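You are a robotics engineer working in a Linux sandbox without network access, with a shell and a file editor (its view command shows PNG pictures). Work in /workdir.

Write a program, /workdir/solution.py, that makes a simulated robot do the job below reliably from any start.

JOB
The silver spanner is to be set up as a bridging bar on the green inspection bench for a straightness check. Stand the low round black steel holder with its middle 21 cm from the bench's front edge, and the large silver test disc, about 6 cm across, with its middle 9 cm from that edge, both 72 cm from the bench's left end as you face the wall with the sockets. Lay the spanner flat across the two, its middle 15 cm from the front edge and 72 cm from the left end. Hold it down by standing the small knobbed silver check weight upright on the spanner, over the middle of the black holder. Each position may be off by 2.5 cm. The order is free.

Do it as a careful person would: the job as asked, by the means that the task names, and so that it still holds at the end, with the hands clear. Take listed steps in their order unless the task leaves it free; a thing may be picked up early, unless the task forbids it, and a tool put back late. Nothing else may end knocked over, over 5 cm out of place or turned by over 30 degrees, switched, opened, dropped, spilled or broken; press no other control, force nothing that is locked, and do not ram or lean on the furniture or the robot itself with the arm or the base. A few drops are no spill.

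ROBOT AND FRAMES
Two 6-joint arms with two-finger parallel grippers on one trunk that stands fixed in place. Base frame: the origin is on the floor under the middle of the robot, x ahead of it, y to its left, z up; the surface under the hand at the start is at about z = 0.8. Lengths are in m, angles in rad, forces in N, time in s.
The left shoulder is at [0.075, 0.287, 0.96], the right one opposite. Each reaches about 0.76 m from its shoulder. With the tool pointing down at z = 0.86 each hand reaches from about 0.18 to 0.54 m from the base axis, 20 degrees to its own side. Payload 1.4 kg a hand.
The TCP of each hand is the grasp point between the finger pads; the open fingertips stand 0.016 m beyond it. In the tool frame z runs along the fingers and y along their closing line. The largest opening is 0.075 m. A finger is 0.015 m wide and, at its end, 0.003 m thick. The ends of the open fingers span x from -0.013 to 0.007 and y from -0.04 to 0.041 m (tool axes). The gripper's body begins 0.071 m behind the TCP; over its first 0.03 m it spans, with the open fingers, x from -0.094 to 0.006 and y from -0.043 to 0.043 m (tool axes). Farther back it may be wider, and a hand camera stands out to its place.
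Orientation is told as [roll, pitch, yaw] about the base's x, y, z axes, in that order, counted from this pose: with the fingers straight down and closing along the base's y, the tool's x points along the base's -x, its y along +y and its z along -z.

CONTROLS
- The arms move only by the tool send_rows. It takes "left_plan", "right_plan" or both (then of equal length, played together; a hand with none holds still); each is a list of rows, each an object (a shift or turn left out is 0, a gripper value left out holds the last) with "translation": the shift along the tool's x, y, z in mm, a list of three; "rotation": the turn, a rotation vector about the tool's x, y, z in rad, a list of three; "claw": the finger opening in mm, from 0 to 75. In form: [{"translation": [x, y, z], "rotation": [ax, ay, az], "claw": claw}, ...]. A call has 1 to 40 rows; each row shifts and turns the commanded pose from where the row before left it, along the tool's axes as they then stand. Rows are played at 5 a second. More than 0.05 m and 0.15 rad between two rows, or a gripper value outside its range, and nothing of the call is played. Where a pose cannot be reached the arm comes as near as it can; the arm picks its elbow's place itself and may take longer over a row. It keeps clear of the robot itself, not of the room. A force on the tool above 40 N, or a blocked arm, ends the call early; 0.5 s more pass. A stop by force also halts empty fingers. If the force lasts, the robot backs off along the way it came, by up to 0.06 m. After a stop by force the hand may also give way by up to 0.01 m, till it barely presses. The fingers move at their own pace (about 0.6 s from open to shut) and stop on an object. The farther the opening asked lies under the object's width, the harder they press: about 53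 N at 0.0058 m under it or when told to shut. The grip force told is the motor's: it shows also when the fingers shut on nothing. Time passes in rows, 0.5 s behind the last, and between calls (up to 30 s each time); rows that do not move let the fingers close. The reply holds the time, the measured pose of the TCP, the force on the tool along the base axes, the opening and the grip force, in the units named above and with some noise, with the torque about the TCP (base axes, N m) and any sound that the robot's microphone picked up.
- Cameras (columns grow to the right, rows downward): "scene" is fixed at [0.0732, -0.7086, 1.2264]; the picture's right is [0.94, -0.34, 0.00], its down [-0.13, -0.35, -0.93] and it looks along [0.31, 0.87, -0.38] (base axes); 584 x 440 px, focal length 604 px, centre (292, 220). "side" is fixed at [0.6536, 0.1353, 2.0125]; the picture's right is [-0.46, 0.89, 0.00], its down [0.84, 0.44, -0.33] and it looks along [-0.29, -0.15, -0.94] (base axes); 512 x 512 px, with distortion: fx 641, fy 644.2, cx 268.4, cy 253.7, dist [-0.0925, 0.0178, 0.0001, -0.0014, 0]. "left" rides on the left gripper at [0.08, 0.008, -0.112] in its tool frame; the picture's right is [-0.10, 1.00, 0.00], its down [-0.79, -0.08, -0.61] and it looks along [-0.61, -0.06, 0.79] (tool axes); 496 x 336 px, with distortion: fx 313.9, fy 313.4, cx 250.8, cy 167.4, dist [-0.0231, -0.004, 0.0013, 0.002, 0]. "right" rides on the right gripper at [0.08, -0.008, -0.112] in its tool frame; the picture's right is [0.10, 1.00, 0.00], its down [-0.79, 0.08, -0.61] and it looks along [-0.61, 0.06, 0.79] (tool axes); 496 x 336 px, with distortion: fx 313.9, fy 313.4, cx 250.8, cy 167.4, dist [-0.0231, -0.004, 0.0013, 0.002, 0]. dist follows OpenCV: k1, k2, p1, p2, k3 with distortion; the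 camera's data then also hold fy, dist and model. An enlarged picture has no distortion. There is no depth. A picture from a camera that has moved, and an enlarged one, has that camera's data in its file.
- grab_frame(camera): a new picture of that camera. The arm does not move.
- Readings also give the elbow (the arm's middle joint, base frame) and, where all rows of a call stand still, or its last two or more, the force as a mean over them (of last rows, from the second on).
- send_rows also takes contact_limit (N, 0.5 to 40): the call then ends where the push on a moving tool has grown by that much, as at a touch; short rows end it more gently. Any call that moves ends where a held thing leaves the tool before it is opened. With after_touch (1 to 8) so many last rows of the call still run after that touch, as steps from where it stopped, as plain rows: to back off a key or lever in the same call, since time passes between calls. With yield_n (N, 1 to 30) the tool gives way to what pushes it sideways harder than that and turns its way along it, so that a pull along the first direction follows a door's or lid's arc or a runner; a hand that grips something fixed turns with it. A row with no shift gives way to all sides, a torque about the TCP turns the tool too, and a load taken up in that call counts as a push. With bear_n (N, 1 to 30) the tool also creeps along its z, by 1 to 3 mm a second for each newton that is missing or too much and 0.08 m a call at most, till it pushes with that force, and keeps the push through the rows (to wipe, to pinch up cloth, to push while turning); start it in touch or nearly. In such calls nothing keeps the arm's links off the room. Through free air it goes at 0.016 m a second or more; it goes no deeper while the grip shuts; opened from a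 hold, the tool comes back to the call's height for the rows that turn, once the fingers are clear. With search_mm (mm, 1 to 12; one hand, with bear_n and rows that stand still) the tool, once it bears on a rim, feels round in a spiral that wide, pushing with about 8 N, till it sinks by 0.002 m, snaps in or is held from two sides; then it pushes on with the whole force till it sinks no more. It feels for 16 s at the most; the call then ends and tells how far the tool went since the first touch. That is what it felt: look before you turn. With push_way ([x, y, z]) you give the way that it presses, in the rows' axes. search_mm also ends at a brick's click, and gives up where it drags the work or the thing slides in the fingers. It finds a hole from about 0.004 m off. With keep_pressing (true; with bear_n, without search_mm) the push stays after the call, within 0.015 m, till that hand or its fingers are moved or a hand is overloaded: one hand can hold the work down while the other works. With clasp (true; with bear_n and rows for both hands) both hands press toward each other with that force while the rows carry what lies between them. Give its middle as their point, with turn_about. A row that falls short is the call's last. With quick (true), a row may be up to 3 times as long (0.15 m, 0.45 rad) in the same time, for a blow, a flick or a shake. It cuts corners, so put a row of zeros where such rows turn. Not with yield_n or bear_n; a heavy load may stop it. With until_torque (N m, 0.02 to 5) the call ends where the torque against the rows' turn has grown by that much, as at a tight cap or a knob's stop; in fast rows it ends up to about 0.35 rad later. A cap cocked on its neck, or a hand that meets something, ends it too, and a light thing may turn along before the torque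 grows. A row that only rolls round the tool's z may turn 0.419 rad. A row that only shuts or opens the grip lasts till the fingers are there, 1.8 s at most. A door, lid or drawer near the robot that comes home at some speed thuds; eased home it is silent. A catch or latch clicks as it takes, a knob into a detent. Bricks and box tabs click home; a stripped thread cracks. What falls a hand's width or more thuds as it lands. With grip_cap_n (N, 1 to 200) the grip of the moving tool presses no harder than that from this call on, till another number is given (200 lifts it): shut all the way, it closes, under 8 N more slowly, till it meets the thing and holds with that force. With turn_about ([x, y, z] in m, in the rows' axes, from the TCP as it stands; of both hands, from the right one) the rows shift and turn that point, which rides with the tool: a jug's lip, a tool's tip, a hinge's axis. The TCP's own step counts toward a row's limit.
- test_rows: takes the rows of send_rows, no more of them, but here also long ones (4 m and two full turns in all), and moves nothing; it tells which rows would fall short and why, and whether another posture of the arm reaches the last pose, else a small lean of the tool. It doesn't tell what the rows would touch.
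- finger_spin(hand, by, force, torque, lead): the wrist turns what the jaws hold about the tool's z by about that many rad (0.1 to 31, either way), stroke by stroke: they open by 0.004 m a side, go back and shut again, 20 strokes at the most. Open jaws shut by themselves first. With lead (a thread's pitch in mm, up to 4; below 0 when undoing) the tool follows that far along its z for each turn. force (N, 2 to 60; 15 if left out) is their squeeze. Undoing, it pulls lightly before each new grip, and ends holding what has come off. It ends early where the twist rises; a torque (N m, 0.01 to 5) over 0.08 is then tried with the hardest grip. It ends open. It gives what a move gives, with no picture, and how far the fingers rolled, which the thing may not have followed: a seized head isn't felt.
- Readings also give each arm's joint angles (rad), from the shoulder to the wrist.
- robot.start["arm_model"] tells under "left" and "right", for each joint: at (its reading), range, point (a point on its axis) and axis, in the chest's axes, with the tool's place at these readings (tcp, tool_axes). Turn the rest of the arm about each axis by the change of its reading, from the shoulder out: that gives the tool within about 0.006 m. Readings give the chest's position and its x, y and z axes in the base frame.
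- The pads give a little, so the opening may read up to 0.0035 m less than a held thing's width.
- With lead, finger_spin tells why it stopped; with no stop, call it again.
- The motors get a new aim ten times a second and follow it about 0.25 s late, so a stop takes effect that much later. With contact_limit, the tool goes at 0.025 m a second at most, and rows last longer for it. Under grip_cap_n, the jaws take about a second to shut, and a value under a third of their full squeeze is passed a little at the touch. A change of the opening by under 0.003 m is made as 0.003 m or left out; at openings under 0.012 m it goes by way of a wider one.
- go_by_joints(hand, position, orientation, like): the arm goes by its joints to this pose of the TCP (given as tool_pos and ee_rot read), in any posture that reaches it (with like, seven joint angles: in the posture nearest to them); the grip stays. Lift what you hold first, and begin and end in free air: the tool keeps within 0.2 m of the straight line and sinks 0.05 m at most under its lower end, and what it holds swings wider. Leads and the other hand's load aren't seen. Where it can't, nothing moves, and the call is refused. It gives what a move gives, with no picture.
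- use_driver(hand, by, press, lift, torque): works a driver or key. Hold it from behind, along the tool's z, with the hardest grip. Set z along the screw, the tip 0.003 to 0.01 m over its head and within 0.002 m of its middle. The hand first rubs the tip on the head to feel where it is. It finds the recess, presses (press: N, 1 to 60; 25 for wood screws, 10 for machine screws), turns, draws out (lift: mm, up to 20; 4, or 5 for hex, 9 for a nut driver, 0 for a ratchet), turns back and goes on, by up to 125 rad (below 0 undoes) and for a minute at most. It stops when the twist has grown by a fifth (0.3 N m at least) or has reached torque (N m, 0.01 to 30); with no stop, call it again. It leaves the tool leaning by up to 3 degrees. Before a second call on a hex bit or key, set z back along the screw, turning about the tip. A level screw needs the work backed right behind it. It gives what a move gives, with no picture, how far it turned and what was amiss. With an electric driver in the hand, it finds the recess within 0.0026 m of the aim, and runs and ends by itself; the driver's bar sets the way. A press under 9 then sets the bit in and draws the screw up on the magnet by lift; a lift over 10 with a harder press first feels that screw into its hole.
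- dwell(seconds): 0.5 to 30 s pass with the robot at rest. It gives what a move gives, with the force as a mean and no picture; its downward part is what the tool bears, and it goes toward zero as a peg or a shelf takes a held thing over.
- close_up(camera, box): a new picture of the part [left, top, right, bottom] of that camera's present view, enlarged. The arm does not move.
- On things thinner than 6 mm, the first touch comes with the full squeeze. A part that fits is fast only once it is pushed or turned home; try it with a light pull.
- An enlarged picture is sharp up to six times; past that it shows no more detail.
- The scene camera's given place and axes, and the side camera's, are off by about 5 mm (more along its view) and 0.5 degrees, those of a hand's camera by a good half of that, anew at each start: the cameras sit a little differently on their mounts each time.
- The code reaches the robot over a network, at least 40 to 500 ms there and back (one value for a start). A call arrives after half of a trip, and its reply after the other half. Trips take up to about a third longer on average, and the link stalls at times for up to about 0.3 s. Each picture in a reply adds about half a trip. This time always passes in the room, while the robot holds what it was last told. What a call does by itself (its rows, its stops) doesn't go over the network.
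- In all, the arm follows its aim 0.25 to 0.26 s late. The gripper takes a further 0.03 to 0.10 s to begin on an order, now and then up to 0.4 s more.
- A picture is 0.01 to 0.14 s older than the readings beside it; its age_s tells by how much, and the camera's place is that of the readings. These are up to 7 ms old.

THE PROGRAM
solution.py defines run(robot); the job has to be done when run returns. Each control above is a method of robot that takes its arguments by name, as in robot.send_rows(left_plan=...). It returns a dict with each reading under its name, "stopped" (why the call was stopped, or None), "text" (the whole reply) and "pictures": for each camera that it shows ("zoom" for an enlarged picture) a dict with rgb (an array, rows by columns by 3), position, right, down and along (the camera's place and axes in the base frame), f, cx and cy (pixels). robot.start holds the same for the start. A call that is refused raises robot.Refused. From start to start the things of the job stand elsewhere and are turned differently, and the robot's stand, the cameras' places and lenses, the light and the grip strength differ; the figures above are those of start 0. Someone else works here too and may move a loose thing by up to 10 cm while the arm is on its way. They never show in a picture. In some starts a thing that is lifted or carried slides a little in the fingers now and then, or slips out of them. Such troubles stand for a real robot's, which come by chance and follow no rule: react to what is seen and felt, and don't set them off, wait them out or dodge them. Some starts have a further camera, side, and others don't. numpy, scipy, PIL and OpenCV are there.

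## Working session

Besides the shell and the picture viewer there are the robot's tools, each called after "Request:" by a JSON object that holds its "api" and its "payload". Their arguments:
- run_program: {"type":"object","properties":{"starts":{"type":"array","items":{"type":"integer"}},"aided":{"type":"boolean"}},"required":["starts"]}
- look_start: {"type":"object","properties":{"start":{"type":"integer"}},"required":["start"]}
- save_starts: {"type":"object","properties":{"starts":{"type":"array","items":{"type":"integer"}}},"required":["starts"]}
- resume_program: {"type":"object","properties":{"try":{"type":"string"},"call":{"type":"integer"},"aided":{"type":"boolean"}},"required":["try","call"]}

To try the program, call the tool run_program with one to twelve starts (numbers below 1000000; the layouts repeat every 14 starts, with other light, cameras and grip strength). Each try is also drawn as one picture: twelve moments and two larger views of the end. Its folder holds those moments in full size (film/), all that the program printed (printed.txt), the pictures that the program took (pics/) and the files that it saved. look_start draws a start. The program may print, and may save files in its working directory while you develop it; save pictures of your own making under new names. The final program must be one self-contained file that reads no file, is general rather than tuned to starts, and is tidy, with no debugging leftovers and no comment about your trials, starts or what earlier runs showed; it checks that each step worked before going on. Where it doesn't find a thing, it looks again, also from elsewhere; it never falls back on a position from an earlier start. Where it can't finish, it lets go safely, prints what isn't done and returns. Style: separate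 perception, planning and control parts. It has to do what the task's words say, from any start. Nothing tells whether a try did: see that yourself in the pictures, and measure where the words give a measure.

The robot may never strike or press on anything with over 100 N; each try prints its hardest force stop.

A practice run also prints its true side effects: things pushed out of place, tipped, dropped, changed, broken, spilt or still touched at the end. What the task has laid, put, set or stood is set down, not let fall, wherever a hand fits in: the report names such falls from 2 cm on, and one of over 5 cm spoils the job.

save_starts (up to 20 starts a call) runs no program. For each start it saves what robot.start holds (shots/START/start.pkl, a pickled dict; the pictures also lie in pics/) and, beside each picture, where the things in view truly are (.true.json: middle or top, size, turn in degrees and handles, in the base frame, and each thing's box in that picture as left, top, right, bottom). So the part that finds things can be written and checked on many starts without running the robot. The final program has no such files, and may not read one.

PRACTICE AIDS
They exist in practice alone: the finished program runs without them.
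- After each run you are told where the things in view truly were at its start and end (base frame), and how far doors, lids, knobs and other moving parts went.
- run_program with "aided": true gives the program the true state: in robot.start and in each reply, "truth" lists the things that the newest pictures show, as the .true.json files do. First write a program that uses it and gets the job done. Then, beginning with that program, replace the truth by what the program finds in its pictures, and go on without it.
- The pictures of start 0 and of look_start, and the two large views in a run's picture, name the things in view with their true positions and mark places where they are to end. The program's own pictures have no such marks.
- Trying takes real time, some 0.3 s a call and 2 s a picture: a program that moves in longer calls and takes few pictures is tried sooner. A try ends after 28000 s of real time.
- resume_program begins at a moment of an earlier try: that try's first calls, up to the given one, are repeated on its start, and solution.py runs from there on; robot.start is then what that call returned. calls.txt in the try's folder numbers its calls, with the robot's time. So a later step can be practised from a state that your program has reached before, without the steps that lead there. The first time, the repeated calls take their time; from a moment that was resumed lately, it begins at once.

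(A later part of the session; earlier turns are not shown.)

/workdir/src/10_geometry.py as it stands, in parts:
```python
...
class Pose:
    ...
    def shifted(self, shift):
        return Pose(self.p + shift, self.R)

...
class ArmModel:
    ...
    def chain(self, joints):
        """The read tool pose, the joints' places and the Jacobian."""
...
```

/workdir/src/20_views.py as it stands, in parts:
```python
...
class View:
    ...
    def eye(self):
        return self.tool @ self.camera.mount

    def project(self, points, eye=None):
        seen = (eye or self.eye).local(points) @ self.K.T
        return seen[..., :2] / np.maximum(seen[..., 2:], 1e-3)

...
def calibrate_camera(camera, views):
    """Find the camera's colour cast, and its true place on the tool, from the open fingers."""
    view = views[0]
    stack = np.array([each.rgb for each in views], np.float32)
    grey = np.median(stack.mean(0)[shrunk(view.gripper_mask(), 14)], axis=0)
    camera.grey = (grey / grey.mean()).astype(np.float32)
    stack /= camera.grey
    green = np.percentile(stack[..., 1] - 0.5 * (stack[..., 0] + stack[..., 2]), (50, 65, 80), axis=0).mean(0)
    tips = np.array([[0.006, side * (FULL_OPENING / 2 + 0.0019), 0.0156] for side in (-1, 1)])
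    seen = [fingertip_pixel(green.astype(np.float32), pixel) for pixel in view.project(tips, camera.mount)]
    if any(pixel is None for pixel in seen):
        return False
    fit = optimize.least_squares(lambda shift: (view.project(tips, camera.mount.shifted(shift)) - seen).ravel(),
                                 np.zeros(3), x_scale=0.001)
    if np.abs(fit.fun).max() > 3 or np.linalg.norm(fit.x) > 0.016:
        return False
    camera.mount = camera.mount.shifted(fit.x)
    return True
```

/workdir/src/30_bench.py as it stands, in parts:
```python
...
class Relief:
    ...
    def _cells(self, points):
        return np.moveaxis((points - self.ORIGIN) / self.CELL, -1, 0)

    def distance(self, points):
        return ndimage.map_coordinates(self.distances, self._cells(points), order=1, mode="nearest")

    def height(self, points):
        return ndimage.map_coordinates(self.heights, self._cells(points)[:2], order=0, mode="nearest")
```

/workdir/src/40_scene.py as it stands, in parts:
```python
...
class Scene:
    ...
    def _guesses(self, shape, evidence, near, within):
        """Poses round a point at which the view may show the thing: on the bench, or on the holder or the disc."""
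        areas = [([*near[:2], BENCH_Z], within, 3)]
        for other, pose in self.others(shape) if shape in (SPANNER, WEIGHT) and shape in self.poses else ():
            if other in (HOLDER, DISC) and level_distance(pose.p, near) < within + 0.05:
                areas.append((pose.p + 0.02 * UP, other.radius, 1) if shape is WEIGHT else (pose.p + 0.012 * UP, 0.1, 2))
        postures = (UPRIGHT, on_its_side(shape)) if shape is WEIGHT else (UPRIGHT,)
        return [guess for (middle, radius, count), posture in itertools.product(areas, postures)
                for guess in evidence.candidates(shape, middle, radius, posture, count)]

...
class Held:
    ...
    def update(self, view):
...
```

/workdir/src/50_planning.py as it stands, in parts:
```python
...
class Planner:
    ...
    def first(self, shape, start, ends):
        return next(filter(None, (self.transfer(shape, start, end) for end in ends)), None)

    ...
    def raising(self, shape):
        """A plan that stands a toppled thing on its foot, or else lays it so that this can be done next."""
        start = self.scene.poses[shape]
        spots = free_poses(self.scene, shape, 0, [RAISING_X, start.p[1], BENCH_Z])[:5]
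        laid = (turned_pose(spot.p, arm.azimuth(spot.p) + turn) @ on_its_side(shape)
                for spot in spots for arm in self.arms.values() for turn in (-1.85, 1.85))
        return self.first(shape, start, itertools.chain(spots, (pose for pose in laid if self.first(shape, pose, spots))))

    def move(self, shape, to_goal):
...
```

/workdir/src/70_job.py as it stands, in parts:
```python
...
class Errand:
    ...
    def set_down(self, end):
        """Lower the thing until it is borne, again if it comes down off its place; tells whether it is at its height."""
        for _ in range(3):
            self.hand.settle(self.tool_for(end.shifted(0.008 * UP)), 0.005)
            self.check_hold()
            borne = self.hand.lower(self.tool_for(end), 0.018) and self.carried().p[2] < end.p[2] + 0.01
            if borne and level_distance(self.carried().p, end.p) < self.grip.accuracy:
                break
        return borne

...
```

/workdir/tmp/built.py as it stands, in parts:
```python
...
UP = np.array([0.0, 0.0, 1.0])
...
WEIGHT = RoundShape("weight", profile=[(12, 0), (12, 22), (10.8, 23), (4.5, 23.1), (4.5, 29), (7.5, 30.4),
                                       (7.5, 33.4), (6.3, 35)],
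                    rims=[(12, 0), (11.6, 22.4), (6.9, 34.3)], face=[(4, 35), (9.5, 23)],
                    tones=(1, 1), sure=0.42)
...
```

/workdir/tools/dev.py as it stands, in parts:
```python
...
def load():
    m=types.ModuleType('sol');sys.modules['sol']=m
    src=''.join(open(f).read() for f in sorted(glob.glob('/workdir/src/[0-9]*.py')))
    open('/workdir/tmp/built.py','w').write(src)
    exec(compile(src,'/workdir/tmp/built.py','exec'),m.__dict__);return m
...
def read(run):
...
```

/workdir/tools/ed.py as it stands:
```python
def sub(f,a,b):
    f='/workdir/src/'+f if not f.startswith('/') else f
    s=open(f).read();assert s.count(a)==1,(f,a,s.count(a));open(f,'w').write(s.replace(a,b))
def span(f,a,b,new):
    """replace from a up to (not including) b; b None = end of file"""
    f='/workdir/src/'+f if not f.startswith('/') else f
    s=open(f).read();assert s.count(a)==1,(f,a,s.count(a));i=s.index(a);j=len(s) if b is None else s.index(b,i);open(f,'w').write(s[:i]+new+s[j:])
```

```bash
cd /workdir; cat src/00_head.py src/10_geometry.py src/25_map.py src/30_bench.py
```

```text
"""Set up a spanner as a bridging bar on the inspection bench.

The hands' cameras survey the bench. The scratches on its top tie the pictures
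together, which calibrates both arms and gives a map. The bench's front edge and
left end fix the places of the holder, the disc, the spanner and the weight.
Each thing is measured again from close by, taken, carried low, set down and
checked.

Parts, in this order: geometry, perception, planning, control, the job.
Lengths are in m and angles in rad.
"""
import contextlib
import itertools
from dataclasses import dataclass, replace

import cv2
import numpy as np
from scipy import ndimage, optimize
from scipy.spatial.transform import Rotation

BENCH_Z = 0.8
UP = np.array([0.0, 0.0, 1.0])
HANDS = ("left", "right")
FULL_OPENING = 0.075


# ----------------------------------------------------------------------------
# Geometry
# ----------------------------------------------------------------------------

FINGERS_DOWN = np.diag([-1.0, 1.0, -1.0])
MOVING_JOINTS = [0, 1, 3, 4, 5, 6]


def rotation(vector):
    return cv2.Rodrigues(np.asarray(vector, float))[0]


def rotation_vector(matrix):
    sine = 0.5 * np.array([matrix[2, 1] - matrix[1, 2], matrix[0, 2] - matrix[2, 0],
                           matrix[1, 0] - matrix[0, 1]])
    size = np.linalg.norm(sine)
    angle = np.arctan2(size, 0.5 * (np.trace(matrix) - 1))
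    if angle > 3.0:
        return Rotation.from_matrix(matrix).as_rotvec()
    return sine * (angle / size) if size > 1e-12 else sine


def nearest_rotation(columns):
    return Rotation.from_matrix(np.array(columns, float).T).as_matrix()


def tool_axes(yaw, lean):
    """Tool axes with a level closing line; lean swings the fingers from down to ahead."""
    return rotation([0, 0, yaw]) @ rotation([0, -lean, 0]) @ FINGERS_DOWN


def heading(yaw):
    return np.array([np.cos(yaw), np.sin(yaw), 0.0])


def wrapped(angle):
    return (angle + np.pi) % (2 * np.pi) - np.pi


class Pose:
    """A place p and axes R (columns). A twist is a shift and a turn about p, in the outer axes."""

    def __init__(self, p, R=None):
        self.p = np.array(p, float)
        self.R = np.eye(3) if R is None else R

    def __matmul__(self, inner):
        return Pose(self.p + self.R @ inner.p, self.R @ inner.R)

    def inverse(self):
        return Pose(-self.R.T @ self.p, self.R.T)

    def apply(self, points):
        return np.asarray(points) @ self.R.T + self.p

    def local(self, points):
        return (np.asarray(points) - self.p) @ self.R

    def shifted(self, shift):
        return Pose(self.p + shift, self.R)

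    def twisted(self, twist):
        return Pose(self.p + twist[:3], rotation(twist[3:]) @ self.R)

    def twist_to(self, other):
        return np.concatenate([other.p - self.p, rotation_vector(other.R @ self.R.T)])

    def toward(self, other, share):
        return self.twisted(share * self.twist_to(other))

    @property
    def yaw(self):
        return np.arctan2(-self.R[0, 1], self.R[1, 1])

    @property
    def pitch(self):
        return np.arctan2(-self.R[2, 0], self.R[2, 2])


def turned_pose(place, yaw=0.0, pitch=0.0):
    """A pose with a level y axis."""
    return Pose(place, rotation([0, 0, yaw]) @ rotation([0, pitch, 0]))


UPRIGHT = turned_pose([0, 0, 0])


def level_distance(a, b):
    return np.linalg.norm((np.asarray(a) - b)[..., :2], axis=-1)


class ArmModel:
    """An arm's kinematics, and a linear model of how its true tool pose differs from the read one.

    The model's terms are joint offsets, sag of the three pitch joints, an offset
    of the tool and an offset of the arm's base.
    """

    TERM_SPREAD = np.concatenate([np.full(6, 0.03), [0.02, 0.03, 0.05], np.full(3, 0.005), np.full(3, 0.06),
                                  np.full(3, 0.012), np.full(3, 0.01)])

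    def __init__(self, start, hand):
        given = start["arm_model"][hand]
        chest = Pose(start["chest position"], nearest_rotation(start["chest axes"]))
        self.home = np.array(given["at"])[MOVING_JOINTS]
        self.limits = np.array(given["range"])[MOVING_JOINTS].T
        self.points = chest.apply(np.array(given["point"])[MOVING_JOINTS])
        axes = np.array(given["axis"])[MOVING_JOINTS] @ chest.R.T
        self.axes = axes / np.linalg.norm(axes, axis=1, keepdims=True)
        self.tool = chest @ Pose(given["tcp"], nearest_rotation(given["tool_axes"]))
        self.terms = np.zeros(len(self.TERM_SPREAD))
        self.residue = np.zeros(6)

    def chain(self, joints):
        """The read tool pose, the joints' places and the Jacobian."""
        link = Pose(np.zeros(3))
        points, axes = np.empty((6, 3)), np.empty((6, 3))
        for i in range(6):
            points[i], axes[i] = link.p + link.R @ self.points[i], link.R @ self.axes[i]
            turn = rotation(self.axes[i] * (joints[i] - self.home[i]))
            link = link @ Pose(self.points[i] - turn @ self.points[i], turn)
        tool = link @ self.tool
        return tool, points, np.vstack([np.cross(axes, tool.p - points).T, axes.T])

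    @staticmethod
    def _basis(tool, points, jacobian):
        basis = np.zeros((6, len(ArmModel.TERM_SPREAD)))
        basis[:, :6] = jacobian
        basis[:, 6:9] = jacobian[:, 1:4] * jacobian[2, 1:4]
        basis[:3, 9:12] = basis[3:, 12:15] = tool.R
        basis[:3, 15:18] = basis[3:, 18:21] = np.eye(3)
        basis[:3, 18:21] = np.cross(np.eye(3), tool.p - points[1]).T
        return basis

    def error_basis(self, joints):
        """The tool's twist for a unit of each term."""
        return self._basis(*self.chain(joints))

    def error(self, joints):
        return self.error_basis(joints) @ self.terms + self.residue

    def read_pose(self, joints):
        return self.chain(joints)[0]

    def true_pose(self, joints):
        return self.read_pose(joints).twisted(self.error(joints))

    def solve(self, pose, seed, margin=0.04, slack=0.0):
        """The joint angles near seed that truly put the tool at pose, or within slack of it; or None."""
        joints = np.array(seed, float)
        weights = np.array([1, 1, 1, 0.2, 0.2, 0.2])
        before = np.inf
        for step in range(40):
            tool, points, jacobian = self.chain(joints)
            tool = tool.twisted(self._basis(tool, points, jacobian) @ self.terms + self.residue)
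            miss = weights * tool.twist_to(pose)
            size = np.linalg.norm(miss)
            if size < 1e-4:
                return joints
            if step > 6 and size > 0.97 * before:
                break
            before = size
            jacobian = weights[:, None] * jacobian
            change = np.linalg.solve(jacobian.T @ jacobian + 2e-5 * np.eye(6), jacobian.T @ miss)
            joints = joints + change * min(1.0, 0.5 / np.abs(change).max())
            joints = np.clip(joints, self.limits[0] + margin, self.limits[1] - margin)
        return joints if size < slack else None

    def azimuth(self, point):
        """The direction of a point from the arm's upright axis."""
        return np.arctan2(point[1] - self.points[0, 1], point[0] - self.points[0, 0])

    def facing(self, point):
        """The start posture, turned toward a point."""
        return np.r_[self.azimuth(point), self.home[1:5], 0.0]


def finger_corners(opening, side):
    """Corners of a convex body round one finger, in the tool frame; side is 1 or -1."""
    inner = opening / 2
    return np.array([[x, side * (inner + out), z]
                     for z, xs, outs in ((0.016, (-0.007, 0.007), (0.0, 0.003)),
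                                         (-0.071, (-0.094, 0.007), (0.0, 0.024)))
                     for x in xs for out in outs])


def body_corners(opening):
    half = max(0.043, opening / 2 + 0.024)
    return np.array(list(itertools.product((-0.094, 0.017), (-half, half), (-0.069, -0.101))))


# ----------------------------------------------------------------------------
# Perception: a map of the bench's scratches calibrates the arms
# ----------------------------------------------------------------------------

class Sheet:
    """The fine texture of the bench top on a level grid of 1 mm; cell (i, j) lies at origin + (i, j) mm."""

    PATCH = 22

    def __init__(self, origin, texture, weight):
        self.origin, self.texture, self.weight = np.array(origin, int), texture, weight
        self._corners = None

    @classmethod
    def of(cls, view, hidden=None, reach=0.52):
        usable = view.clear() & shrunk(view.bench_mask(), 3)
        if hidden is not None:
            usable &= ~hidden
        eye = view.eye
        spots = view.on_plane(np.argwhere(usable[::6, ::6])[:, ::-1] * 6.0)
        spots = spots[np.linalg.norm(spots - eye.p, axis=1) < reach]
        if len(spots) < 20:
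            return cls((0, 0), np.zeros((8, 8), np.float32), np.zeros((8, 8), np.float32))
        origin = np.floor(spots[:, :2].min(0) * 1000) - 5
        rows, columns = (spots[:, :2].max(0) * 1000 - origin + 5).astype(int)
        corner = np.array([origin[0] / 1000, origin[1] / 1000, BENCH_Z]) - eye.p
        warp = view.K @ eye.R.T @ np.column_stack([[0, 0.001, 0], [0.001, 0, 0], corner])
        finest = view.K[0, 0] * 0.001 / np.median(np.linalg.norm(spots - eye.p, axis=1))
        source = np.dstack([view.colours(max(0.3, 0.35 * finest))[0], usable.astype(np.float32)])
        flat = cv2.warpPerspective(source, warp, (int(columns), int(rows)),
                                   flags=cv2.INTER_LINEAR | cv2.WARP_INVERSE_MAP)
        xs, ys = corner[0] + 0.001 * np.arange(rows)[:, None], corner[1] + 0.001 * np.arange(columns)
        distance = np.sqrt(xs ** 2 + ys ** 2 + corner[2] ** 2)
        mask = ((flat[..., 1] > 0.99) & (distance < reach)).astype(np.float32)
        texture = masked_blur(flat[..., 0], mask, 1.0) - masked_blur(flat[..., 0], mask, 3.0)
        weight = mask * (0.3 / np.maximum(distance, 0.25)) ** 3
        return cls(origin, np.clip(texture, -0.025, 0.025) * mask, weight.astype(np.float32))

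    @classmethod
    def mosaic(cls, sheets):
        sheets = [sheet for sheet in sheets if sheet.weight.any()]
        origin = np.min([sheet.origin for sheet in sheets], 0)
        size = np.max([sheet.origin + sheet.texture.shape for sheet in sheets], 0) - origin
        texture, weight = np.zeros(size, np.float32), np.zeros(size, np.float32)
        for sheet in sheets:
            (i, j), (rows, columns) = sheet.origin - origin, sheet.texture.shape
            texture[i:i + rows, j:j + columns] += sheet.texture * sheet.weight
            weight[i:i + rows, j:j + columns] += sheet.weight
        return cls(origin, texture / (weight + 1e-6), weight)

    def window(self, image, centre, half):
        low = centre - self.origin - half
        high = low + 2 * half + 1
        start, end = np.maximum(low, 0), np.minimum(high, image.shape)
        out = np.zeros((2 * half + 1,) * 2, np.float32)
        if (end > start).all():
            out[start[0] - low[0]:end[0] - low[0], start[1] - low[1]:end[1] - low[1]] = \
                image[start[0]:end[0], start[1]:end[1]]
        return out

    def covers(self, cell):
        i, j = cell - self.origin
        return 0 <= i < self.weight.shape[0] and 0 <= j < self.weight.shape[1] and self.weight[i, j] > 0

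    def corners(self):
        """Well spread cells round which the texture fixes both directions."""
        if self._corners is None:
            allowed = cv2.blur((self.weight > 0).astype(np.float32), (2 * self.PATCH,) * 2,
                               borderType=cv2.BORDER_CONSTANT) > 0.65
            found = cv2.goodFeaturesToTrack(blurred(self.texture, 0.8), 90, 0.01, 20,
                                            mask=allowed.astype(np.uint8), blockSize=self.PATCH + 8)
            self._corners = [] if found is None else list(found[:, 0, ::-1].astype(int) + self.origin)
        return self._corners

    def match(self, other, radius):
        """Places here and in the other sheet (m) that show the same scratches, and their weights."""
        here, there, weights = [], [], []
        for cell in self.corners():
            if not other.covers(cell):
                continue
            patch = self.window(self.texture, cell, self.PATCH)
            area = other.window(other.texture, cell, self.PATCH + radius)
            scores = cv2.matchTemplate(area, patch, cv2.TM_CCORR_NORMED)
            i, j = np.unravel_index(scores.argmax(), scores.shape)
            if scores[i, j] < 0.38 or min(i, j) < 1 or max(i, j) >= 2 * radius:
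                continue
            s = scores[i - 1:i + 2, j - 1:j + 2].astype(float)
            mixed = (s[0, 2] + s[2, 0] - s[0, 0] - s[2, 2]) / 4
            curve = np.array([[2 * s[1, 1] - s[0, 1] - s[2, 1], mixed], [mixed, 2 * s[1, 1] - s[1, 0] - s[1, 2]]])
            if np.linalg.eigvalsh(curve)[0] < 0.012:
                continue
            peak = np.array([i, j]) - radius + np.linalg.solve(curve, [s[2, 1] - s[0, 1], s[1, 2] - s[1, 0]]) / 2
            here.append(cell)
            there.append(cell + peak)
            weights.append(np.linalg.cholesky(curve).T * 3000 / np.sqrt(1.15 - s[1, 1]))
        if len(here) < 5:
            return None
        here, there = np.array(here, float), np.array(there)
        _, agreeing = cv2.estimateAffine2D(here, there, ransacReprojThreshold=1.2 + 0.07 * radius)
        if agreeing is None or agreeing.sum() < (7 if radius > 12 else 5):
            return None
        keep = agreeing[:, 0] > 0
        lift = lambda cells: np.column_stack([cells[keep] / 1000, np.full(keep.sum(), BENCH_Z)])
        return lift(here), lift(there), np.array(weights)[keep]


@dataclass
class Ties:
    """Pixels of a view that show the same spots as pixels of another view, or as places on the map."""
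    view: View
    pixels: np.ndarray
    other: View
    targets: np.ndarray
    weights: np.ndarray


def spot_motion(view, spots):
    """How the spots where a view's rays meet the bench move with a twist of its tool."""
    rays, arms = spots - view.eye.p, spots - view.tool.p
    along_bench = np.zeros((len(spots), 2, 3))
    along_bench[:, 0, 0] = along_bench[:, 1, 1] = 1
    along_bench[:, :, 2] = -rays[:, :2] / rays[:, 2:]
    return np.concatenate([along_bench, np.cross(arms[:, None], along_bench)], axis=2)


def adjust(views, all_ties, steps=5):
    """Fit the arms' error terms, and a small residue for each view, to the ties."""
    arms = list(dict.fromkeys(view.arm for view in views))
    count = len(ArmModel.TERM_SPREAD)
    first = count * len(arms)
    columns = {view: np.r_[count * arms.index(view.arm) + np.arange(count), first + 6 * k + np.arange(6)]
               for k, view in enumerate(views)}
    spreads = [ArmModel.TERM_SPREAD] * len(arms) + [np.repeat([0.0012, 0.005], 3)] * len(views)
    prior = np.diag(np.concatenate(spreads) ** -2.0)
    for view in views:
        where = columns[view][:count]
        prior[np.ix_(where, where)] += view.basis[:3].T @ view.basis[:3] / 0.015 ** 2
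    for step in range(steps):
        state = np.concatenate([arm.terms for arm in arms] + [view.residue for view in views])
        normal, gradient = prior.copy(), prior @ state
        for ties in all_ties:
            spots = ties.view.on_plane(ties.pixels)
            targets = ties.other.on_plane(ties.targets) if ties.other else ties.targets
            miss = np.einsum("nij,nj->ni", ties.weights, (spots - targets)[:, :2])
            trust = 1 / np.sqrt(1 + (miss ** 2).sum(1) / (4.0 * 3 ** (steps - 1 - step)))
            sides = [(ties.view, 1)] + ([(ties.other, -1)] if ties.other else [])
            rows = np.concatenate([sign * spot_motion(view, spots) @ np.hstack([view.basis, np.eye(6)])
                                   for view, sign in sides], axis=2)
            rows = (trust[:, None, None] * ties.weights @ rows).reshape(2 * len(spots), -1)
            where = np.concatenate([columns[view] for view, _ in sides])
            np.add.at(normal, np.ix_(where, where), rows.T @ rows)
            np.add.at(gradient, where, rows.T @ (trust[:, None] * miss).ravel())
        state = state - np.linalg.solve(normal, gradient)
        for k, arm in enumerate(arms):
            arm.terms = state[count * k:count * (k + 1)]
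        for k, view in enumerate(views):
            view.residue = state[first + 6 * k:first + 6 * (k + 1)]


class BenchMap:
    """Built from the survey's views; later views are placed on it and keep the arms' models true."""

    def __init__(self, views):
        for radius in (40, 30, 12, 5):
            sheets = [Sheet.of(view) for view in views]
            all_ties = []
            for (view, sheet), (other, other_sheet) in itertools.combinations(zip(views, sheets), 2):
                found = sheet.match(other_sheet, radius)
                if found:
                    all_ties.append(Ties(view, view.project(found[0]), other, other.project(found[1]), found[2]))
            adjust(views, all_ties)
        self.sheet = Sheet.mosaic([Sheet.of(view) for view in views])
        self.ties = {hand: [] for hand in HANDS}
        for view in views:
            self.ties[view.hand] += self._tie(view, 4)

    def _tie(self, view, radius, hidden=None):
        found = Sheet.of(view, hidden).match(self.sheet, radius)
        return [Ties(view, view.project(found[0]), None, found[1], found[2])] if found else []

    def place(self, view, hidden=None):
        """Refine the view's pose on the map; tells whether its scratches were recognised."""
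        earlier, newest = self.ties[view.hand], []
        for radius in (20, 6):
            newest = self._tie(view, radius, hidden) or newest
            if newest:
                adjust([ties.view for ties in earlier + newest], earlier + newest, steps=3)
        earlier += newest
        view.arm.residue = view.residue
        return bool(newest)


# ----------------------------------------------------------------------------
# Perception: the bench's edges and its clutter
# ----------------------------------------------------------------------------

def border_spots(view):
    """Spots at bench height where the bench's green ends, and the level directions out of the green."""
    green = cv2.morphologyEx(view.bench_mask().astype(np.uint8), cv2.MORPH_OPEN, np.ones((3, 3), np.uint8))
    green = ndimage.binary_fill_holes(green)
    pixels = np.argwhere(green & ~shrunk(green, 1) & view.clear(8) & framed(green.shape, 4))[::2, ::-1]
    soft = blurred(green.astype(np.float32), 3)
    slope = np.stack([cv2.Sobel(soft, -1, 1, 0), cv2.Sobel(soft, -1, 0, 1)], -1)[pixels[:, 1], pixels[:, 0]]
    slope /= np.linalg.norm(slope, axis=1, keepdims=True) + 1e-9
    spots = view.on_plane(pixels * 1.0)
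    along = view.on_plane(pixels + slope @ [[0, 1], [-1, 0]]) - spots
    outward = np.cross(along, UP)
    outward *= -np.sign(np.sum(outward * (view.on_plane(pixels + slope) - spots), axis=1))[:, None]
    outward /= np.linalg.norm(outward, axis=1, keepdims=True) + 1e-12
    near = np.linalg.norm(spots - view.eye.p, axis=1) < 0.6
    return spots[near], outward[near], np.tile(view.eye.p, (near.sum(), 1))


def find_edge(borders, green_spots, directions):
    """The bench's edge that faces in one of these directions: (direction, offset along it), or None.

    Seen from outside, the green ends at the foot of the top's side face, so that face's height is fitted too.
    """
    spots, outward, eyes = borders
    best = (0, None, None)
    for direction in directions:
        normal = heading(direction)
        offsets = np.sort(spots[outward @ normal > 0.9] @ normal)
        offsets = offsets[offsets > np.percentile(green_spots @ normal, 98.5) - 0.02]
        counts = np.searchsorted(offsets, offsets + 0.012) - np.arange(len(offsets))
        if len(counts) and counts.max() > best[0]:
            best = (counts.max(), direction, offsets[counts.argmax()] + 0.006)
    count, direction, offset = best
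    if count < 60:
        return None
    near = (outward @ heading(direction) > 0.9) & (np.abs(spots @ heading(direction) - offset) < 0.03)
    spots, eyes = spots[near], eyes[near]

    def misses(values):
        normal = heading(values[0])
        slant = np.maximum((eyes - spots) @ normal, 0) / (eyes[:, 2] - BENCH_Z)
        return np.r_[spots @ normal - slant * values[2] - values[1], 0.1 * (values[2] - 0.03)]

    fit = optimize.least_squares(misses, [direction, offset, 0.03], loss="cauchy", f_scale=0.002, x_scale=0.01)
    return fit.x[0], fit.x[1]


def find_bench_corner(views):
    """The bench's front left corner, with x from the front edge to the wall and y leftward; or None."""
    borders = [np.concatenate(part) for part in zip(*map(border_spots, views))]
    green_spots = []
    for view in views:
        spots = view.on_plane(np.argwhere(shrunk(view.bench_mask() & view.clear(), 4)[::8, ::8])[:, ::-1] * 8.0)
        green_spots.append(spots[np.linalg.norm(spots - view.eye.p, axis=1) < 0.6])
    green_spots = np.concatenate(green_spots)
    front = find_edge(borders, green_spots, np.pi + np.radians(np.arange(-30, 30.1)))
    if front is None:
        return None
    left = find_edge(borders, green_spots, [front[0] - np.pi / 2])
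    if left is None:
        return None
    corner = np.linalg.solve([heading(front[0]), heading(left[0]), UP], [front[1], left[1], BENCH_Z])
    return Pose(corner, rotation([0, 0, front[0] - np.pi]))


class Relief:
    """How high the clutter may stand: a column is clear from where views see bare bench through it."""

    CELL = 0.005
    ORIGIN = np.array([0.1, -0.75, BENCH_Z])
    SIZE = (160, 300, 56)

    def __init__(self, corner):
        cells = np.stack(np.meshgrid(*map(np.arange, self.SIZE[:2]), [0], indexing="ij"), -1)[:, :, 0]
        self.spots = self.ORIGIN + self.CELL * cells
        self.lowest_two = np.full((2,) + self.SIZE[:2], self.SIZE[2])
        on_bench = corner.local(self.spots)
        self.lowest_two[0, (on_bench[..., 0] < 0.015) | (on_bench[..., 1] > -0.015)] = 0
        self.heights = self.distances = None

    def carve(self, view):
        eye = view.eye
        bare = (shrunk(view.bench_mask(), 1) & view.clear()).astype(np.uint8)
        levels = np.full(self.SIZE[:2], self.SIZE[2])
        for level in reversed(range(min(self.SIZE[2], int((eye.p[2] - BENCH_Z - 0.02) / self.CELL)))):
            plane = np.column_stack([[0, self.CELL, 0], [self.CELL, 0, 0], self.ORIGIN + level * self.CELL * UP - eye.p])
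            levels[cv2.warpPerspective(bare, view.K @ eye.R.T @ plane, self.SIZE[1::-1],
                                       flags=cv2.INTER_NEAREST | cv2.WARP_INVERSE_MAP) > 0] = level
        self.lowest_two = np.sort(np.concatenate([self.lowest_two, levels[None]]), axis=0)[:2]

    def exempt(self, centres, radii):
        """Round patches where loose things lie are no clutter."""
        for centre, radius in zip(centres, radii):
            self.lowest_two[0, np.linalg.norm((self.spots - centre)[..., :2], axis=2) < radius + 0.004] = 0

    def update(self):
        levels = np.where(self.lowest_two[0] > 1, self.lowest_two[1], 0)
        self.heights = self.CELL * levels
        free = np.arange(self.SIZE[2]) >= levels[..., None]
        self.distances = self.CELL * ndimage.distance_transform_edt(free).astype(np.float32)

    def _cells(self, points):
        return np.moveaxis((points - self.ORIGIN) / self.CELL, -1, 0)

    def distance(self, points):
        return ndimage.map_coordinates(self.distances, self._cells(points), order=1, mode="nearest")

    def height(self, points):
        return ndimage.map_coordinates(self.heights, self._cells(points)[:2], order=0, mode="nearest")
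```

```bash
cd /workdir; python3 - <<'E'
import ast,re,glob,collections
src=''.join(open(f).read() for f in sorted(glob.glob('src/[0-9]*.py')))
t=ast.parse(src);names=set()
for n in ast.walk(t):
    if isinstance(n,(ast.FunctionDef,ast.ClassDef)): names.add(n.name)
    if isinstance(n,ast.Name) and isinstance(n.ctx,ast.Store): names.add(n.id)
    if isinstance(n,ast.Attribute) and isinstance(n.ctx,ast.Store): names.add(n.attr)
    if isinstance(n,ast.arg): names.add(n.arg)
loads=collections.Counter()
for n in ast.walk(t):
    if isinstance(n,ast.Name) and isinstance(n.ctx,ast.Load): loads[n.id]+=1
    if isinstance(n,ast.Attribute) and isinstance(n.ctx,ast.Load): loads[n.attr]+=1
print('unused',[n for n in names if not loads[n] and not n.startswith('__')])
print('long',[(i+1,len(l)) for i,l in enumerate(src.splitlines()) if len(l)>120])
E
grep -n "relief.height\|\.heights\|calibrate_camera" src/*.py; python3 -m pyflakes --version; python3 - <<'E'
import json,glob
for s in range(14):
    for f in glob.glob(f'/workdir/shots/{s}/pics/*scene*.true.json')[:1]:
        d=json.load(open(f));L=d if isinstance(d,list) else d.get('things',d)
        print(s,[ (t.get('top'),t.get('turn')) for t in L if 'bench front' in t['name']])
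E
```

```text
unused ['_']
long [(657, 121), (1026, 121), (1385, 122), (1742, 121)]
src/20_views.py:140:def calibrate_camera(camera, views):
src/30_bench.py:84:        self.heights = self.distances = None
src/30_bench.py:103:        self.heights = self.CELL * levels
src/30_bench.py:114:        return ndimage.map_coordinates(self.heights, self._cells(points)[:2], order=0, mode="nearest")
src/70_job.py:152:                calibrate_camera(hand.camera, [view for view in newest if view.hand == name])
0 [([0.37, -0.05, 0.8], None)]
1 [([0.42, -0.05, 0.8], None)]
2 [([0.42, -0.1, 0.8], None)]
3 [([0.42, -0.05, 0.8], None)]
4 [([0.42, -0.05, 0.8], None)]
5 [([0.47, -0.1, 0.8], None)]
6 [([0.47, -0.1, 0.8], None)]
7 [([0.37, -0.1, 0.8], None)]
8 [([0.42, -0.1, 0.8], None)]
9 [([0.37, -0.05, 0.8], None)]
10 [([0.42, -0.05, 0.8], None)]
11 [([0.42, -0.05, 0.8], None)]
12 [([0.47, 0.0, 0.8], None)]
13 [([0.42, -0.1, 0.8], None)]
python3.13: No module named pyflakes
```

```bash
cd /workdir; PYTHONPATH=tools python3 - <<'E'
from ed import *
sub('30_bench.py',"        self.heights = self.distances = None\n","        self.distances = None\n")
sub('30_bench.py',"        self.heights = self.CELL * levels\n","")
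span('30_bench.py',"    def _cells(self, points):",None,'''    def distance(self, points):
        """Each point's distance from the clutter, as of the last update."""
        cells = np.moveaxis((points - self.ORIGIN) / self.CELL, -1, 0)
        return ndimage.map_coordinates(self.distances, cells, order=1, mode="nearest")
''')
sub('30_bench.py','''            plane = np.column_stack([[0, self.CELL, 0], [self.CELL, 0, 0], self.ORIGIN + level * self.CELL * UP - eye.p])
''','''            origin = self.ORIGIN + level * self.CELL * UP
            plane = np.column_stack([[0, self.CELL, 0], [self.CELL, 0, 0], origin - eye.p])
''')
sub('40_scene.py','''                areas.append((pose.p + 0.02 * UP, other.radius, 1) if shape is WEIGHT else (pose.p + 0.012 * UP, 0.1, 2))
''','''                rise, radius, count = (0.02, other.radius, 1) if shape is WEIGHT else (0.012, 0.1, 2)
                areas.append((pose.p + rise * UP, radius, count))
''')
sub('50_planning.py','''        return self.first(shape, start, itertools.chain(spots, (pose for pose in laid if self.first(shape, pose, spots))))
''','''        raisable = (pose for pose in laid if self.first(shape, pose, spots))
        return self.first(shape, start, itertools.chain(spots, raisable))
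''')
sub('70_job.py','"""Lower the thing until it is borne, again if it comes down off its place; tells whether it is at its height."""','"""Lower the thing until it is borne, again if it lands off its place; tells whether it is at its height."""')
span('20_views.py','''    view = views[0]
''','    stack = np','''    if not views:
        return
    view = views[0]
''')
span('20_views.py','''    if any(pixel is None for pixel in seen):''',None,'''    if any(pixel is None for pixel in seen):
        return
    fit = optimize.least_squares(lambda shift: (view.project(tips, camera.mount.shifted(shift)) - seen).ravel(),
                                 np.zeros(3), x_scale=0.001)
    if np.abs(fit.fun).max() < 3 and np.linalg.norm(fit.x) < 0.016:
        camera.mount = camera.mount.shifted(fit.x)
''')
E
head -c 200 src/25_map.py | cat -A | head -4; head -3 src/20_views.py | cat -A; tail -3 src/10_geometry.py | cat -A; ./build.sh dev; cat tools/summ.py tools/odd.py
```

```text
# ----------------------------------------------------------------------------$
# Perception: a map of the bench's scratches calibrates the arms$
# ------------------------------------------------------# ----------------------------------------------------------------------------$
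# Perception: pictures$
# ----------------------------------------------------------------------------$
    return np.array(list(itertools.product((-0.094, 0.017), (-half, half), (-0.069, -0.101))))$
$
$
1946 solution.py
import pickle,json,glob,sys,os
import numpy as np
for s in sorted(int(x) for x in os.listdir('shots')):
    d=pickle.load(open(f'shots/{s}/start.pkl','rb'))
    T={}
    for f in glob.glob(f'shots/{s}/pics/*.true.json'):
        for t in json.load(open(f))['things']:
            T.setdefault(t['name'],t)
    print(s,list(d['pictures']),d['left_tool_pos'],d['right_tool_pos'],d['chest position'])
    for n in ['inspection bench front','threaded bolt holder','hardness test block','spanner','check weight','stud rack','bare steel zero plate']:
        t=T.get(n)
        if t: print('    ',n,t.get('centre',t.get('top')),t['size'],t['yaw'])
    print('    others',[n for n in T if n not in ['inspection bench front','threaded bolt holder','hardness test block','spanner','check weight','stud rack','bare steel zero plate','m-sixteen test stud'] and 'gauged' not in n])
"""odd.py RUNPREFIX: only the unusual moments and the worst ratings of each run"""
import sys;sys.path.insert(0,'/workdir/tools')
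from dev import *
import subprocess,re
for run in sorted(glob.glob('/workdir/runs/'+sys.argv[1]+'*')):
    name=run.split('/')[-1]
    out=subprocess.run([sys.executable,'/workdir/tools/trace.py',name],capture_output=True,text=True)
    lines=out.stdout.splitlines();print('==',name,out.stderr[-200:])
    low={};zs=[];seenraw=0
    for l in lines:
        if any(k in l for k in('JUMP','MISSING','NOMAP','stopped','search')) or ('raw' in l and 'raw' not in prev): print('  ',l[:150])
        prev=l
        for k,a,b in re.findall(r' ([hdsw])(?:\[[^\]]*\])? r(-?\d+),(-?\d+)',l):
            if 'JUMP' not in l and 'MISS' not in l: low[k]=min(low.get(k,99),int(b))
        zs+=[(int(z),k) for k,z in re.findall(r' ([HDSW])\[[^\]]*\] t\S+ z(-?\d+)',l)]
    print('   lowest ratings',low,'highest carry',max(zs,default=0))
```

Request:
{"api": "run_program", "payload": {"starts": [22,27,28,29,30,31], "aided": true}}

```text
start 22: the program ran to its end; ended at 332 s after 208 calls; force stops 0; side effects: none; picture: runs/019_start22/film.png
truly, at the start (base frame, m): threaded bolt holder middle [0.563, -0.121, 0.809], turned -4.0 degrees; inspection bench front top [0.42, -0.1, 0.8], turned -90.0 degrees; hardness test block middle [0.554, -0.205, 0.807], turned -7.0 degrees; spanner middle [0.494, 0.126, 0.804], turned 0.0 degrees; check weight middle [0.331, -0.163, 0.818], turned 125.0 degrees; m-twenty-four gauged nut middle [0.68, -0.195, 0.855], turned -90.0 degrees; m-twenty gauged nut middle [0.68, -0.12, 0.854], turned -90.0 degrees; sorting tray middle [0.67, -0.39, 0.815], turned -90.0 degrees; m-sixteen gauged nut middle [0.68, -0.045, 0.853], turned -90.0 degrees; m-sixteen test stud middle [0.71, 0.09, 0.933], turned -90.0 degrees
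truly, at the end (base frame, m): threaded bolt holder middle [0.5, -0.101, 0.809], turned -4.0 degrees; inspection bench front top [0.42, -0.1, 0.8], turned -90.0 degrees; hardness test block middle [0.371, -0.101, 0.807], turned 23.0 degrees; spanner middle [0.437, -0.103, 0.82], turned 1.0 degrees; check weight middle [0.5, -0.101, 0.841], turned 122.0 degrees; torque wrench head middle [0.35, -0.806, 0.807], turned to 0.0 degrees (shut 0.0, open 14.0); sorting tray middle [0.67, -0.39, 0.815], turned -90.0 degrees; sample tray middle [0.67, 0.48, 0.812], turned -90.0 degrees
truly, parts that move: torque wrench head turns from 0 (shut) to 14 (open) degrees: 0 at the start, 0 to 0 on the way, 0 at the end; height comparator zero button slides from 0 (shut) to 4 (open) mm: -0 at the start, -0 to -0 on the way, -0 at the end; coating thickness gauge zero button slides from 0 (shut) to 4 (open) mm: -0 at the start, -0 to -0 on the way, -0 at the end; coating thickness gauge power switch turns from 0 (shut) to 90 (open) degrees: 0 at the start, 0 to 0 on the way, 0 at the end; torque checker power switch turns from 0 (shut) to 90 (open) degrees: 0 at the start, 0 to 0 on the way, 0 at the end; torque checker clear button slides from 0 (shut) to 4 (open) mm: -0 at the start, -0 to -0 on the way, -0 at the end
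the disc is not where it was seen; looking again
The bridging bar is set up.

start 27: the program ran to its end; ended at 345 s after 202 calls; force stops 0; side effects: none; picture: runs/019_start27/film.png
truly, at the start (base frame, m): threaded bolt holder middle [0.573, -0.057, 0.809], turned -121.0 degrees; inspection bench front top [0.42, -0.1, 0.8], turned -90.0 degrees; hardness test block middle [0.546, -0.199, 0.807], turned -101.0 degrees; spanner middle [0.48, 0.057, 0.804], turned 0.0 degrees; check weight middle [0.388, -0.273, 0.818], turned 43.0 degrees; m-twenty-four gauged nut middle [0.68, -0.195, 0.855], turned -90.0 degrees; m-twenty gauged nut middle [0.68, -0.12, 0.854], turned -90.0 degrees; m-sixteen gauged nut middle [0.68, -0.045, 0.853], turned -90.0 degrees
truly, at the end (base frame, m): threaded bolt holder middle [0.497, -0.104, 0.809], turned -123.0 degrees; inspection bench front top [0.42, -0.1, 0.8], turned -90.0 degrees; hardness test block middle [0.37, -0.102, 0.807], turned -95.0 degrees; spanner middle [0.433, -0.101, 0.82], turned 0.0 degrees; check weight middle [0.5, -0.1, 0.841], turned 49.0 degrees; torque wrench head middle [0.35, -0.806, 0.807], turned to 0.0 degrees (shut 0.0, open 14.0); sorting tray middle [0.67, -0.39, 0.815], turned -90.0 degrees
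truly, parts that move: torque wrench head turns from 0 (shut) to 14 (open) degrees: 0 at the start, 0 to 0 on the way, 0 at the end; demagnetiser power switch turns from 0 (shut) to 90 (open) degrees: 0 at the start, 0 to 0 on the way, 0 at the end; coating thickness gauge power switch turns from 0 (shut) to 90 (open) degrees: 0 at the start, 0 to 0 on the way, 0 at the end; coating thickness gauge zero button slides from 0 (shut) to 4 (open) mm: -0 at the start, -0 to -0 on the way, -0 at the end; torque checker power switch turns from 0 (shut) to 90 (open) degrees: 0 at the start, 0 to 0 on the way, 0 at the end; torque checker clear button slides from 0 (shut) to 4 (open) mm: -0 at the start, -0 to -0 on the way, -0 at the end
The bridging bar is set up.

start 28: the program ran to its end; ended at 275 s after 205 calls; force stops 0; side effects: none; picture: runs/019_start28/film.png
truly, at the start (base frame, m): threaded bolt holder middle [0.573, -0.055, 0.809], turned -36.0 degrees; inspection bench front top [0.37, -0.05, 0.8], turned -90.0 degrees; hardness test block middle [0.496, -0.141, 0.807], turned -96.0 degrees; spanner middle [0.475, 0.092, 0.804], turned 0.0 degrees; check weight middle [0.369, -0.214, 0.818], turned 127.0 degrees; m-sixteen test stud middle [0.64, 0.113, 0.933], turned -90.0 degrees; m-sixteen gauged nut middle [0.63, 0.005, 0.853], turned -90.0 degrees; m-twenty-four gauged nut middle [0.63, -0.145, 0.855], turned -90.0 degrees; m-sixteen test stud middle [0.64, 0.183, 0.933], turned -90.0 degrees; m-twenty gauged nut middle [0.63, -0.07, 0.854], turned -90.0 degrees; m-sixteen test stud middle [0.64, 0.253, 0.933], turned -90.0 degrees; stud rack middle [0.64, 0.183, 0.834], turned -90.0 degrees; sorting tray middle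 [0.62, -0.34, 0.815], turned -90.0 degrees; bare steel zero plate middle [0.56, 0.338, 0.807], turned -83.0 degrees
truly, at the end (base frame, m): threaded bolt holder middle [0.444, -0.05, 0.809], turned -28.0 degrees; inspection bench front top [0.37, -0.05, 0.8], turned -90.0 degrees; hardness test block middle [0.317, -0.053, 0.807], turned -72.0 degrees; spanner middle [0.377, -0.049, 0.82], turned 2.0 degrees; check weight middle [0.445, -0.044, 0.841], turned 129.0 degrees; torque wrench head middle [0.3, -0.756, 0.807], turned to 0.0 degrees (shut 0.0, open 14.0); bare steel zero plate middle [0.56, 0.338, 0.807], turned -83.0 degrees; m-sixteen hex bolt middle [0.62, -0.53, 0.813], turned -170.0 degrees; sorting tray middle [0.62, -0.53, 0.815], turned -90.0 degrees; sorting tray middle [0.62, -0.34, 0.815], turned -90.0 degrees; m-twelve hex bolt middle [0.585, -0.697, 0.808], turned 97.0 degrees
truly, parts that move: torque wrench head turns from 0 (shut) to 14 (open) degrees: 0 at the start, 0 to 0 on the way, 0 at the end; demagnetiser power switch turns from 0 (shut) to 90 (open) degrees: 0 at the start, 0 to 0 on the way, 0 at the end; torque checker power switch turns from 0 (shut) to 90 (open) degrees: 0 at the start, 0 to 0 on the way, 0 at the end; coating thickness gauge zero button slides from 0 (shut) to 4 (open) mm: -0 at the start, -0 to -0 on the way, -0 at the end; coating thickness gauge power switch turns from 0 (shut) to 90 (open) degrees: 0 at the start, 0 to 0 on the way, 0 at the end
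The bridging bar is set up.

start 29: the program ran to its end; ended at 385 s after 258 calls; force stops 0; side effects: none; picture: runs/019_start29/film.png
truly, at the start (base frame, m): threaded bolt holder middle [0.571, 0.034, 0.809], turned 122.0 degrees; inspection bench front top [0.42, -0.05, 0.8], turned -90.0 degrees; hardness test block middle [0.55, -0.158, 0.807], turned -89.0 degrees; spanner middle [0.423, 0.256, 0.804], turned 0.0 degrees; check weight middle [0.348, -0.15, 0.818], turned 21.0 degrees; m-sixteen test stud middle [0.69, 0.17, 0.933], turned -90.0 degrees; m-sixteen test stud middle [0.69, 0.24, 0.933], turned -90.0 degrees; m-sixteen gauged nut middle [0.68, 0.005, 0.853], turned -90.0 degrees; m-twenty-four gauged nut middle [0.68, -0.145, 0.855], turned -90.0 degrees; m-twenty gauged nut middle [0.68, -0.07, 0.854], turned -90.0 degrees; m-sixteen test stud middle [0.69, 0.31, 0.933], turned -90.0 degrees; stud rack middle [0.69, 0.24, 0.834], turned -90.0 degrees; bare steel zero plate middle [0.61, 0.395, 0.807], turned -83.0 degrees
truly, at the end (base frame, m): threaded bolt holder middle [0.494, -0.055, 0.809], turned 110.0 degrees; inspection bench front top [0.42, -0.05, 0.8], turned -90.0 degrees; hardness test block middle [0.369, -0.053, 0.807], turned -81.0 degrees; spanner middle [0.432, -0.051, 0.82], turned 1.0 degrees; check weight middle [0.499, -0.05, 0.841], turned 24.0 degrees; torque wrench head middle [0.35, -0.756, 0.807], turned to 0.0 degrees (shut 0.0, open 14.0); bare steel zero plate middle [0.61, 0.395, 0.807], turned -83.0 degrees; sample tray middle [0.65, 0.56, 0.812], turned -90.0 degrees; sorting tray middle [0.67, -0.53, 0.815], turned -90.0 degrees; sorting tray middle [0.67, -0.34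, 0.815], turned -90.0 degrees
truly, parts that move: torque wrench head turns from 0 (shut) to 14 (open) degrees: 0 at the start, 0 to 0 on the way, 0 at the end; coating thickness gauge power switch turns from 0 (shut) to 90 (open) degrees: 0 at the start, 0 to 0 on the way, 0 at the end; coating thickness gauge zero button slides from 0 (shut) to 4 (open) mm: -0 at the start, -0 to -0 on the way, -0 at the end; torque checker power switch turns from 0 (shut) to 90 (open) degrees: 0 at the start, 0 to 0 on the way, 0 at the end; coating probe arm turns from 0 (shut) to 70 (open) degrees: 70 at the start, 70 to 70 on the way, 70 at the end
the left arm did not finish a move: stopped in row 4 (left hand): the held thing left the tool; the commanded pose is now the measured one; looking again
the left arm did not finish a move: stopped in row 4 (left hand): the held thing left the tool; the commanded pose is now the measured one; looking again
The bridging bar is set up.

start 30: the program ran to its end; ended at 332 s after 257 calls; force stops 0; side effects: none; picture: runs/019_start30/film.png
truly, at the start (base frame, m): threaded bolt holder middle [0.592, -0.047, 0.809], turned 148.0 degrees; inspection bench front top [0.42, -0.1, 0.8], turned -90.0 degrees; hardness test block middle [0.588, -0.164, 0.807], turned 93.0 degrees; spanner middle [0.476, 0.176, 0.804], turned 0.0 degrees; check weight middle [0.371, -0.162, 0.818], turned 125.0 degrees; m-twenty-four gauged nut middle [0.68, -0.195, 0.855], turned -90.0 degrees; m-sixteen test stud middle [0.69, 0.123, 0.933], turned -90.0 degrees; m-twenty gauged nut middle [0.68, -0.12, 0.854], turned -90.0 degrees
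truly, at the end (base frame, m): threaded bolt holder middle [0.496, -0.106, 0.809], turned 131.0 degrees; inspection bench front top [0.42, -0.1, 0.8], turned -90.0 degrees; hardness test block middle [0.372, -0.103, 0.807], turned 112.0 degrees; spanner middle [0.433, -0.105, 0.82], turned -1.0 degrees; check weight middle [0.498, -0.105, 0.841], turned 125.0 degrees; m-sixteen hex nut middle [0.622, 0.451, 0.81], turned -67.0 degrees; torque wrench head middle [0.35, -0.806, 0.807], turned to 0.0 degrees (shut 0.0, open 14.0); bare steel zero plate middle [0.61, 0.348, 0.807], turned -83.0 degrees; sample tray middle [0.65, 0.513, 0.812], turned -90.0 degrees; sorting tray middle [0.67, -0.39, 0.815], turned -90.0 degrees; m-sixteen hex nut middle [0.678, 0.451, 0.81], turned -55.0 degrees; m-sixteen hex bolt middle [0.67, -0.58, 0.813], turned -170.0 degrees
truly, parts that move: torque wrench head turns from 0 (shut) to 14 (open) degrees: 0 at the start, 0 to 0 on the way, 0 at the end; torque checker power switch turns from 0 (shut) to 90 (open) degrees: 0 at the start, 0 to 0 on the way, 0 at the end; coating thickness gauge power switch turns from 0 (shut) to 90 (open) degrees: 0 at the start, 0 to 0 on the way, 0 at the end; coating thickness gauge zero button slides from 0 (shut) to 4 (open) mm: -0 at the start, -0 to -0 on the way, -0 at the end; torque checker clear button slides from 0 (shut) to 4 (open) mm: -0 at the start, -0 to -0 on the way, -0 at the end; demagnetiser power switch turns from 0 (shut) to 90 (open) degrees: 0 at the start, 0 to 0 on the way, 0 at the end
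the holder is not where it was seen; looking again
The bridging bar is set up.

start 31: the program ran to its end; ended at 318 s after 237 calls; force stops 0; side effects: none; picture: runs/019_start31/film.png
truly, at the start (base frame, m): threaded bolt holder middle [0.596, -0.083, 0.809], turned -167.0 degrees; inspection bench front top [0.42, -0.05, 0.8], turned -90.0 degrees; hardness test block middle [0.593, -0.188, 0.807], turned -79.0 degrees; spanner middle [0.404, 0.188, 0.804], turned 0.0 degrees; check weight middle [0.34, -0.179, 0.818], turned 78.0 degrees; m-twenty-four gauged nut middle [0.68, -0.145, 0.855], turned -90.0 degrees; m-twenty gauged nut middle [0.68, -0.07, 0.854], turned -90.0 degrees; m-sixteen gauged nut middle [0.68, 0.005, 0.853], turned -90.0 degrees
truly, at the end (base frame, m): threaded bolt holder middle [0.494, -0.055, 0.809], turned -153.0 degrees; inspection bench front top [0.42, -0.05, 0.8], turned -90.0 degrees; hardness test block middle [0.373, -0.049, 0.807], turned -37.0 degrees; spanner middle [0.427, -0.052, 0.82], turned -2.0 degrees; check weight middle [0.496, -0.055, 0.841], turned 85.0 degrees; torque wrench head middle [0.35, -0.756, 0.807], turned to 0.0 degrees (shut 0.0, open 14.0); bare steel zero plate middle [0.652, 0.365, 0.807], turned -83.0 degrees; sorting tray middle [0.67, -0.53, 0.815], turned -90.0 degrees
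truly, parts that move: torque wrench head turns from 0 (shut) to 14 (open) degrees: 0 at the start, 0 to 0 on the way, 0 at the end; demagnetiser power switch turns from 0 (shut) to 90 (open) degrees: 0 at the start, 0 to 0 on the way, 0 at the end; coating thickness gauge zero button slides from 0 (shut) to 4 (open) mm: -0 at the start, -0 to -0 on the way, -0 at the end; coating thickness gauge power switch turns from 0 (shut) to 90 (open) degrees: 0 at the start, 0 to 0 on the way, 0 at the end; torque checker clear button slides from 0 (shut) to 4 (open) mm: -0 at the start, -0 to -0 on the way, -0 at the end; torque checker power switch turns from 0 (shut) to 90 (open) degrees: 0 at the start, 0 to 0 on the way, 0 at the end; torque checker hexagon turns from 0 (shut) to 12 (open) degrees: 0 at the start, 0 to 0 on the way, 0 at the end
The bridging bar is set up.
```

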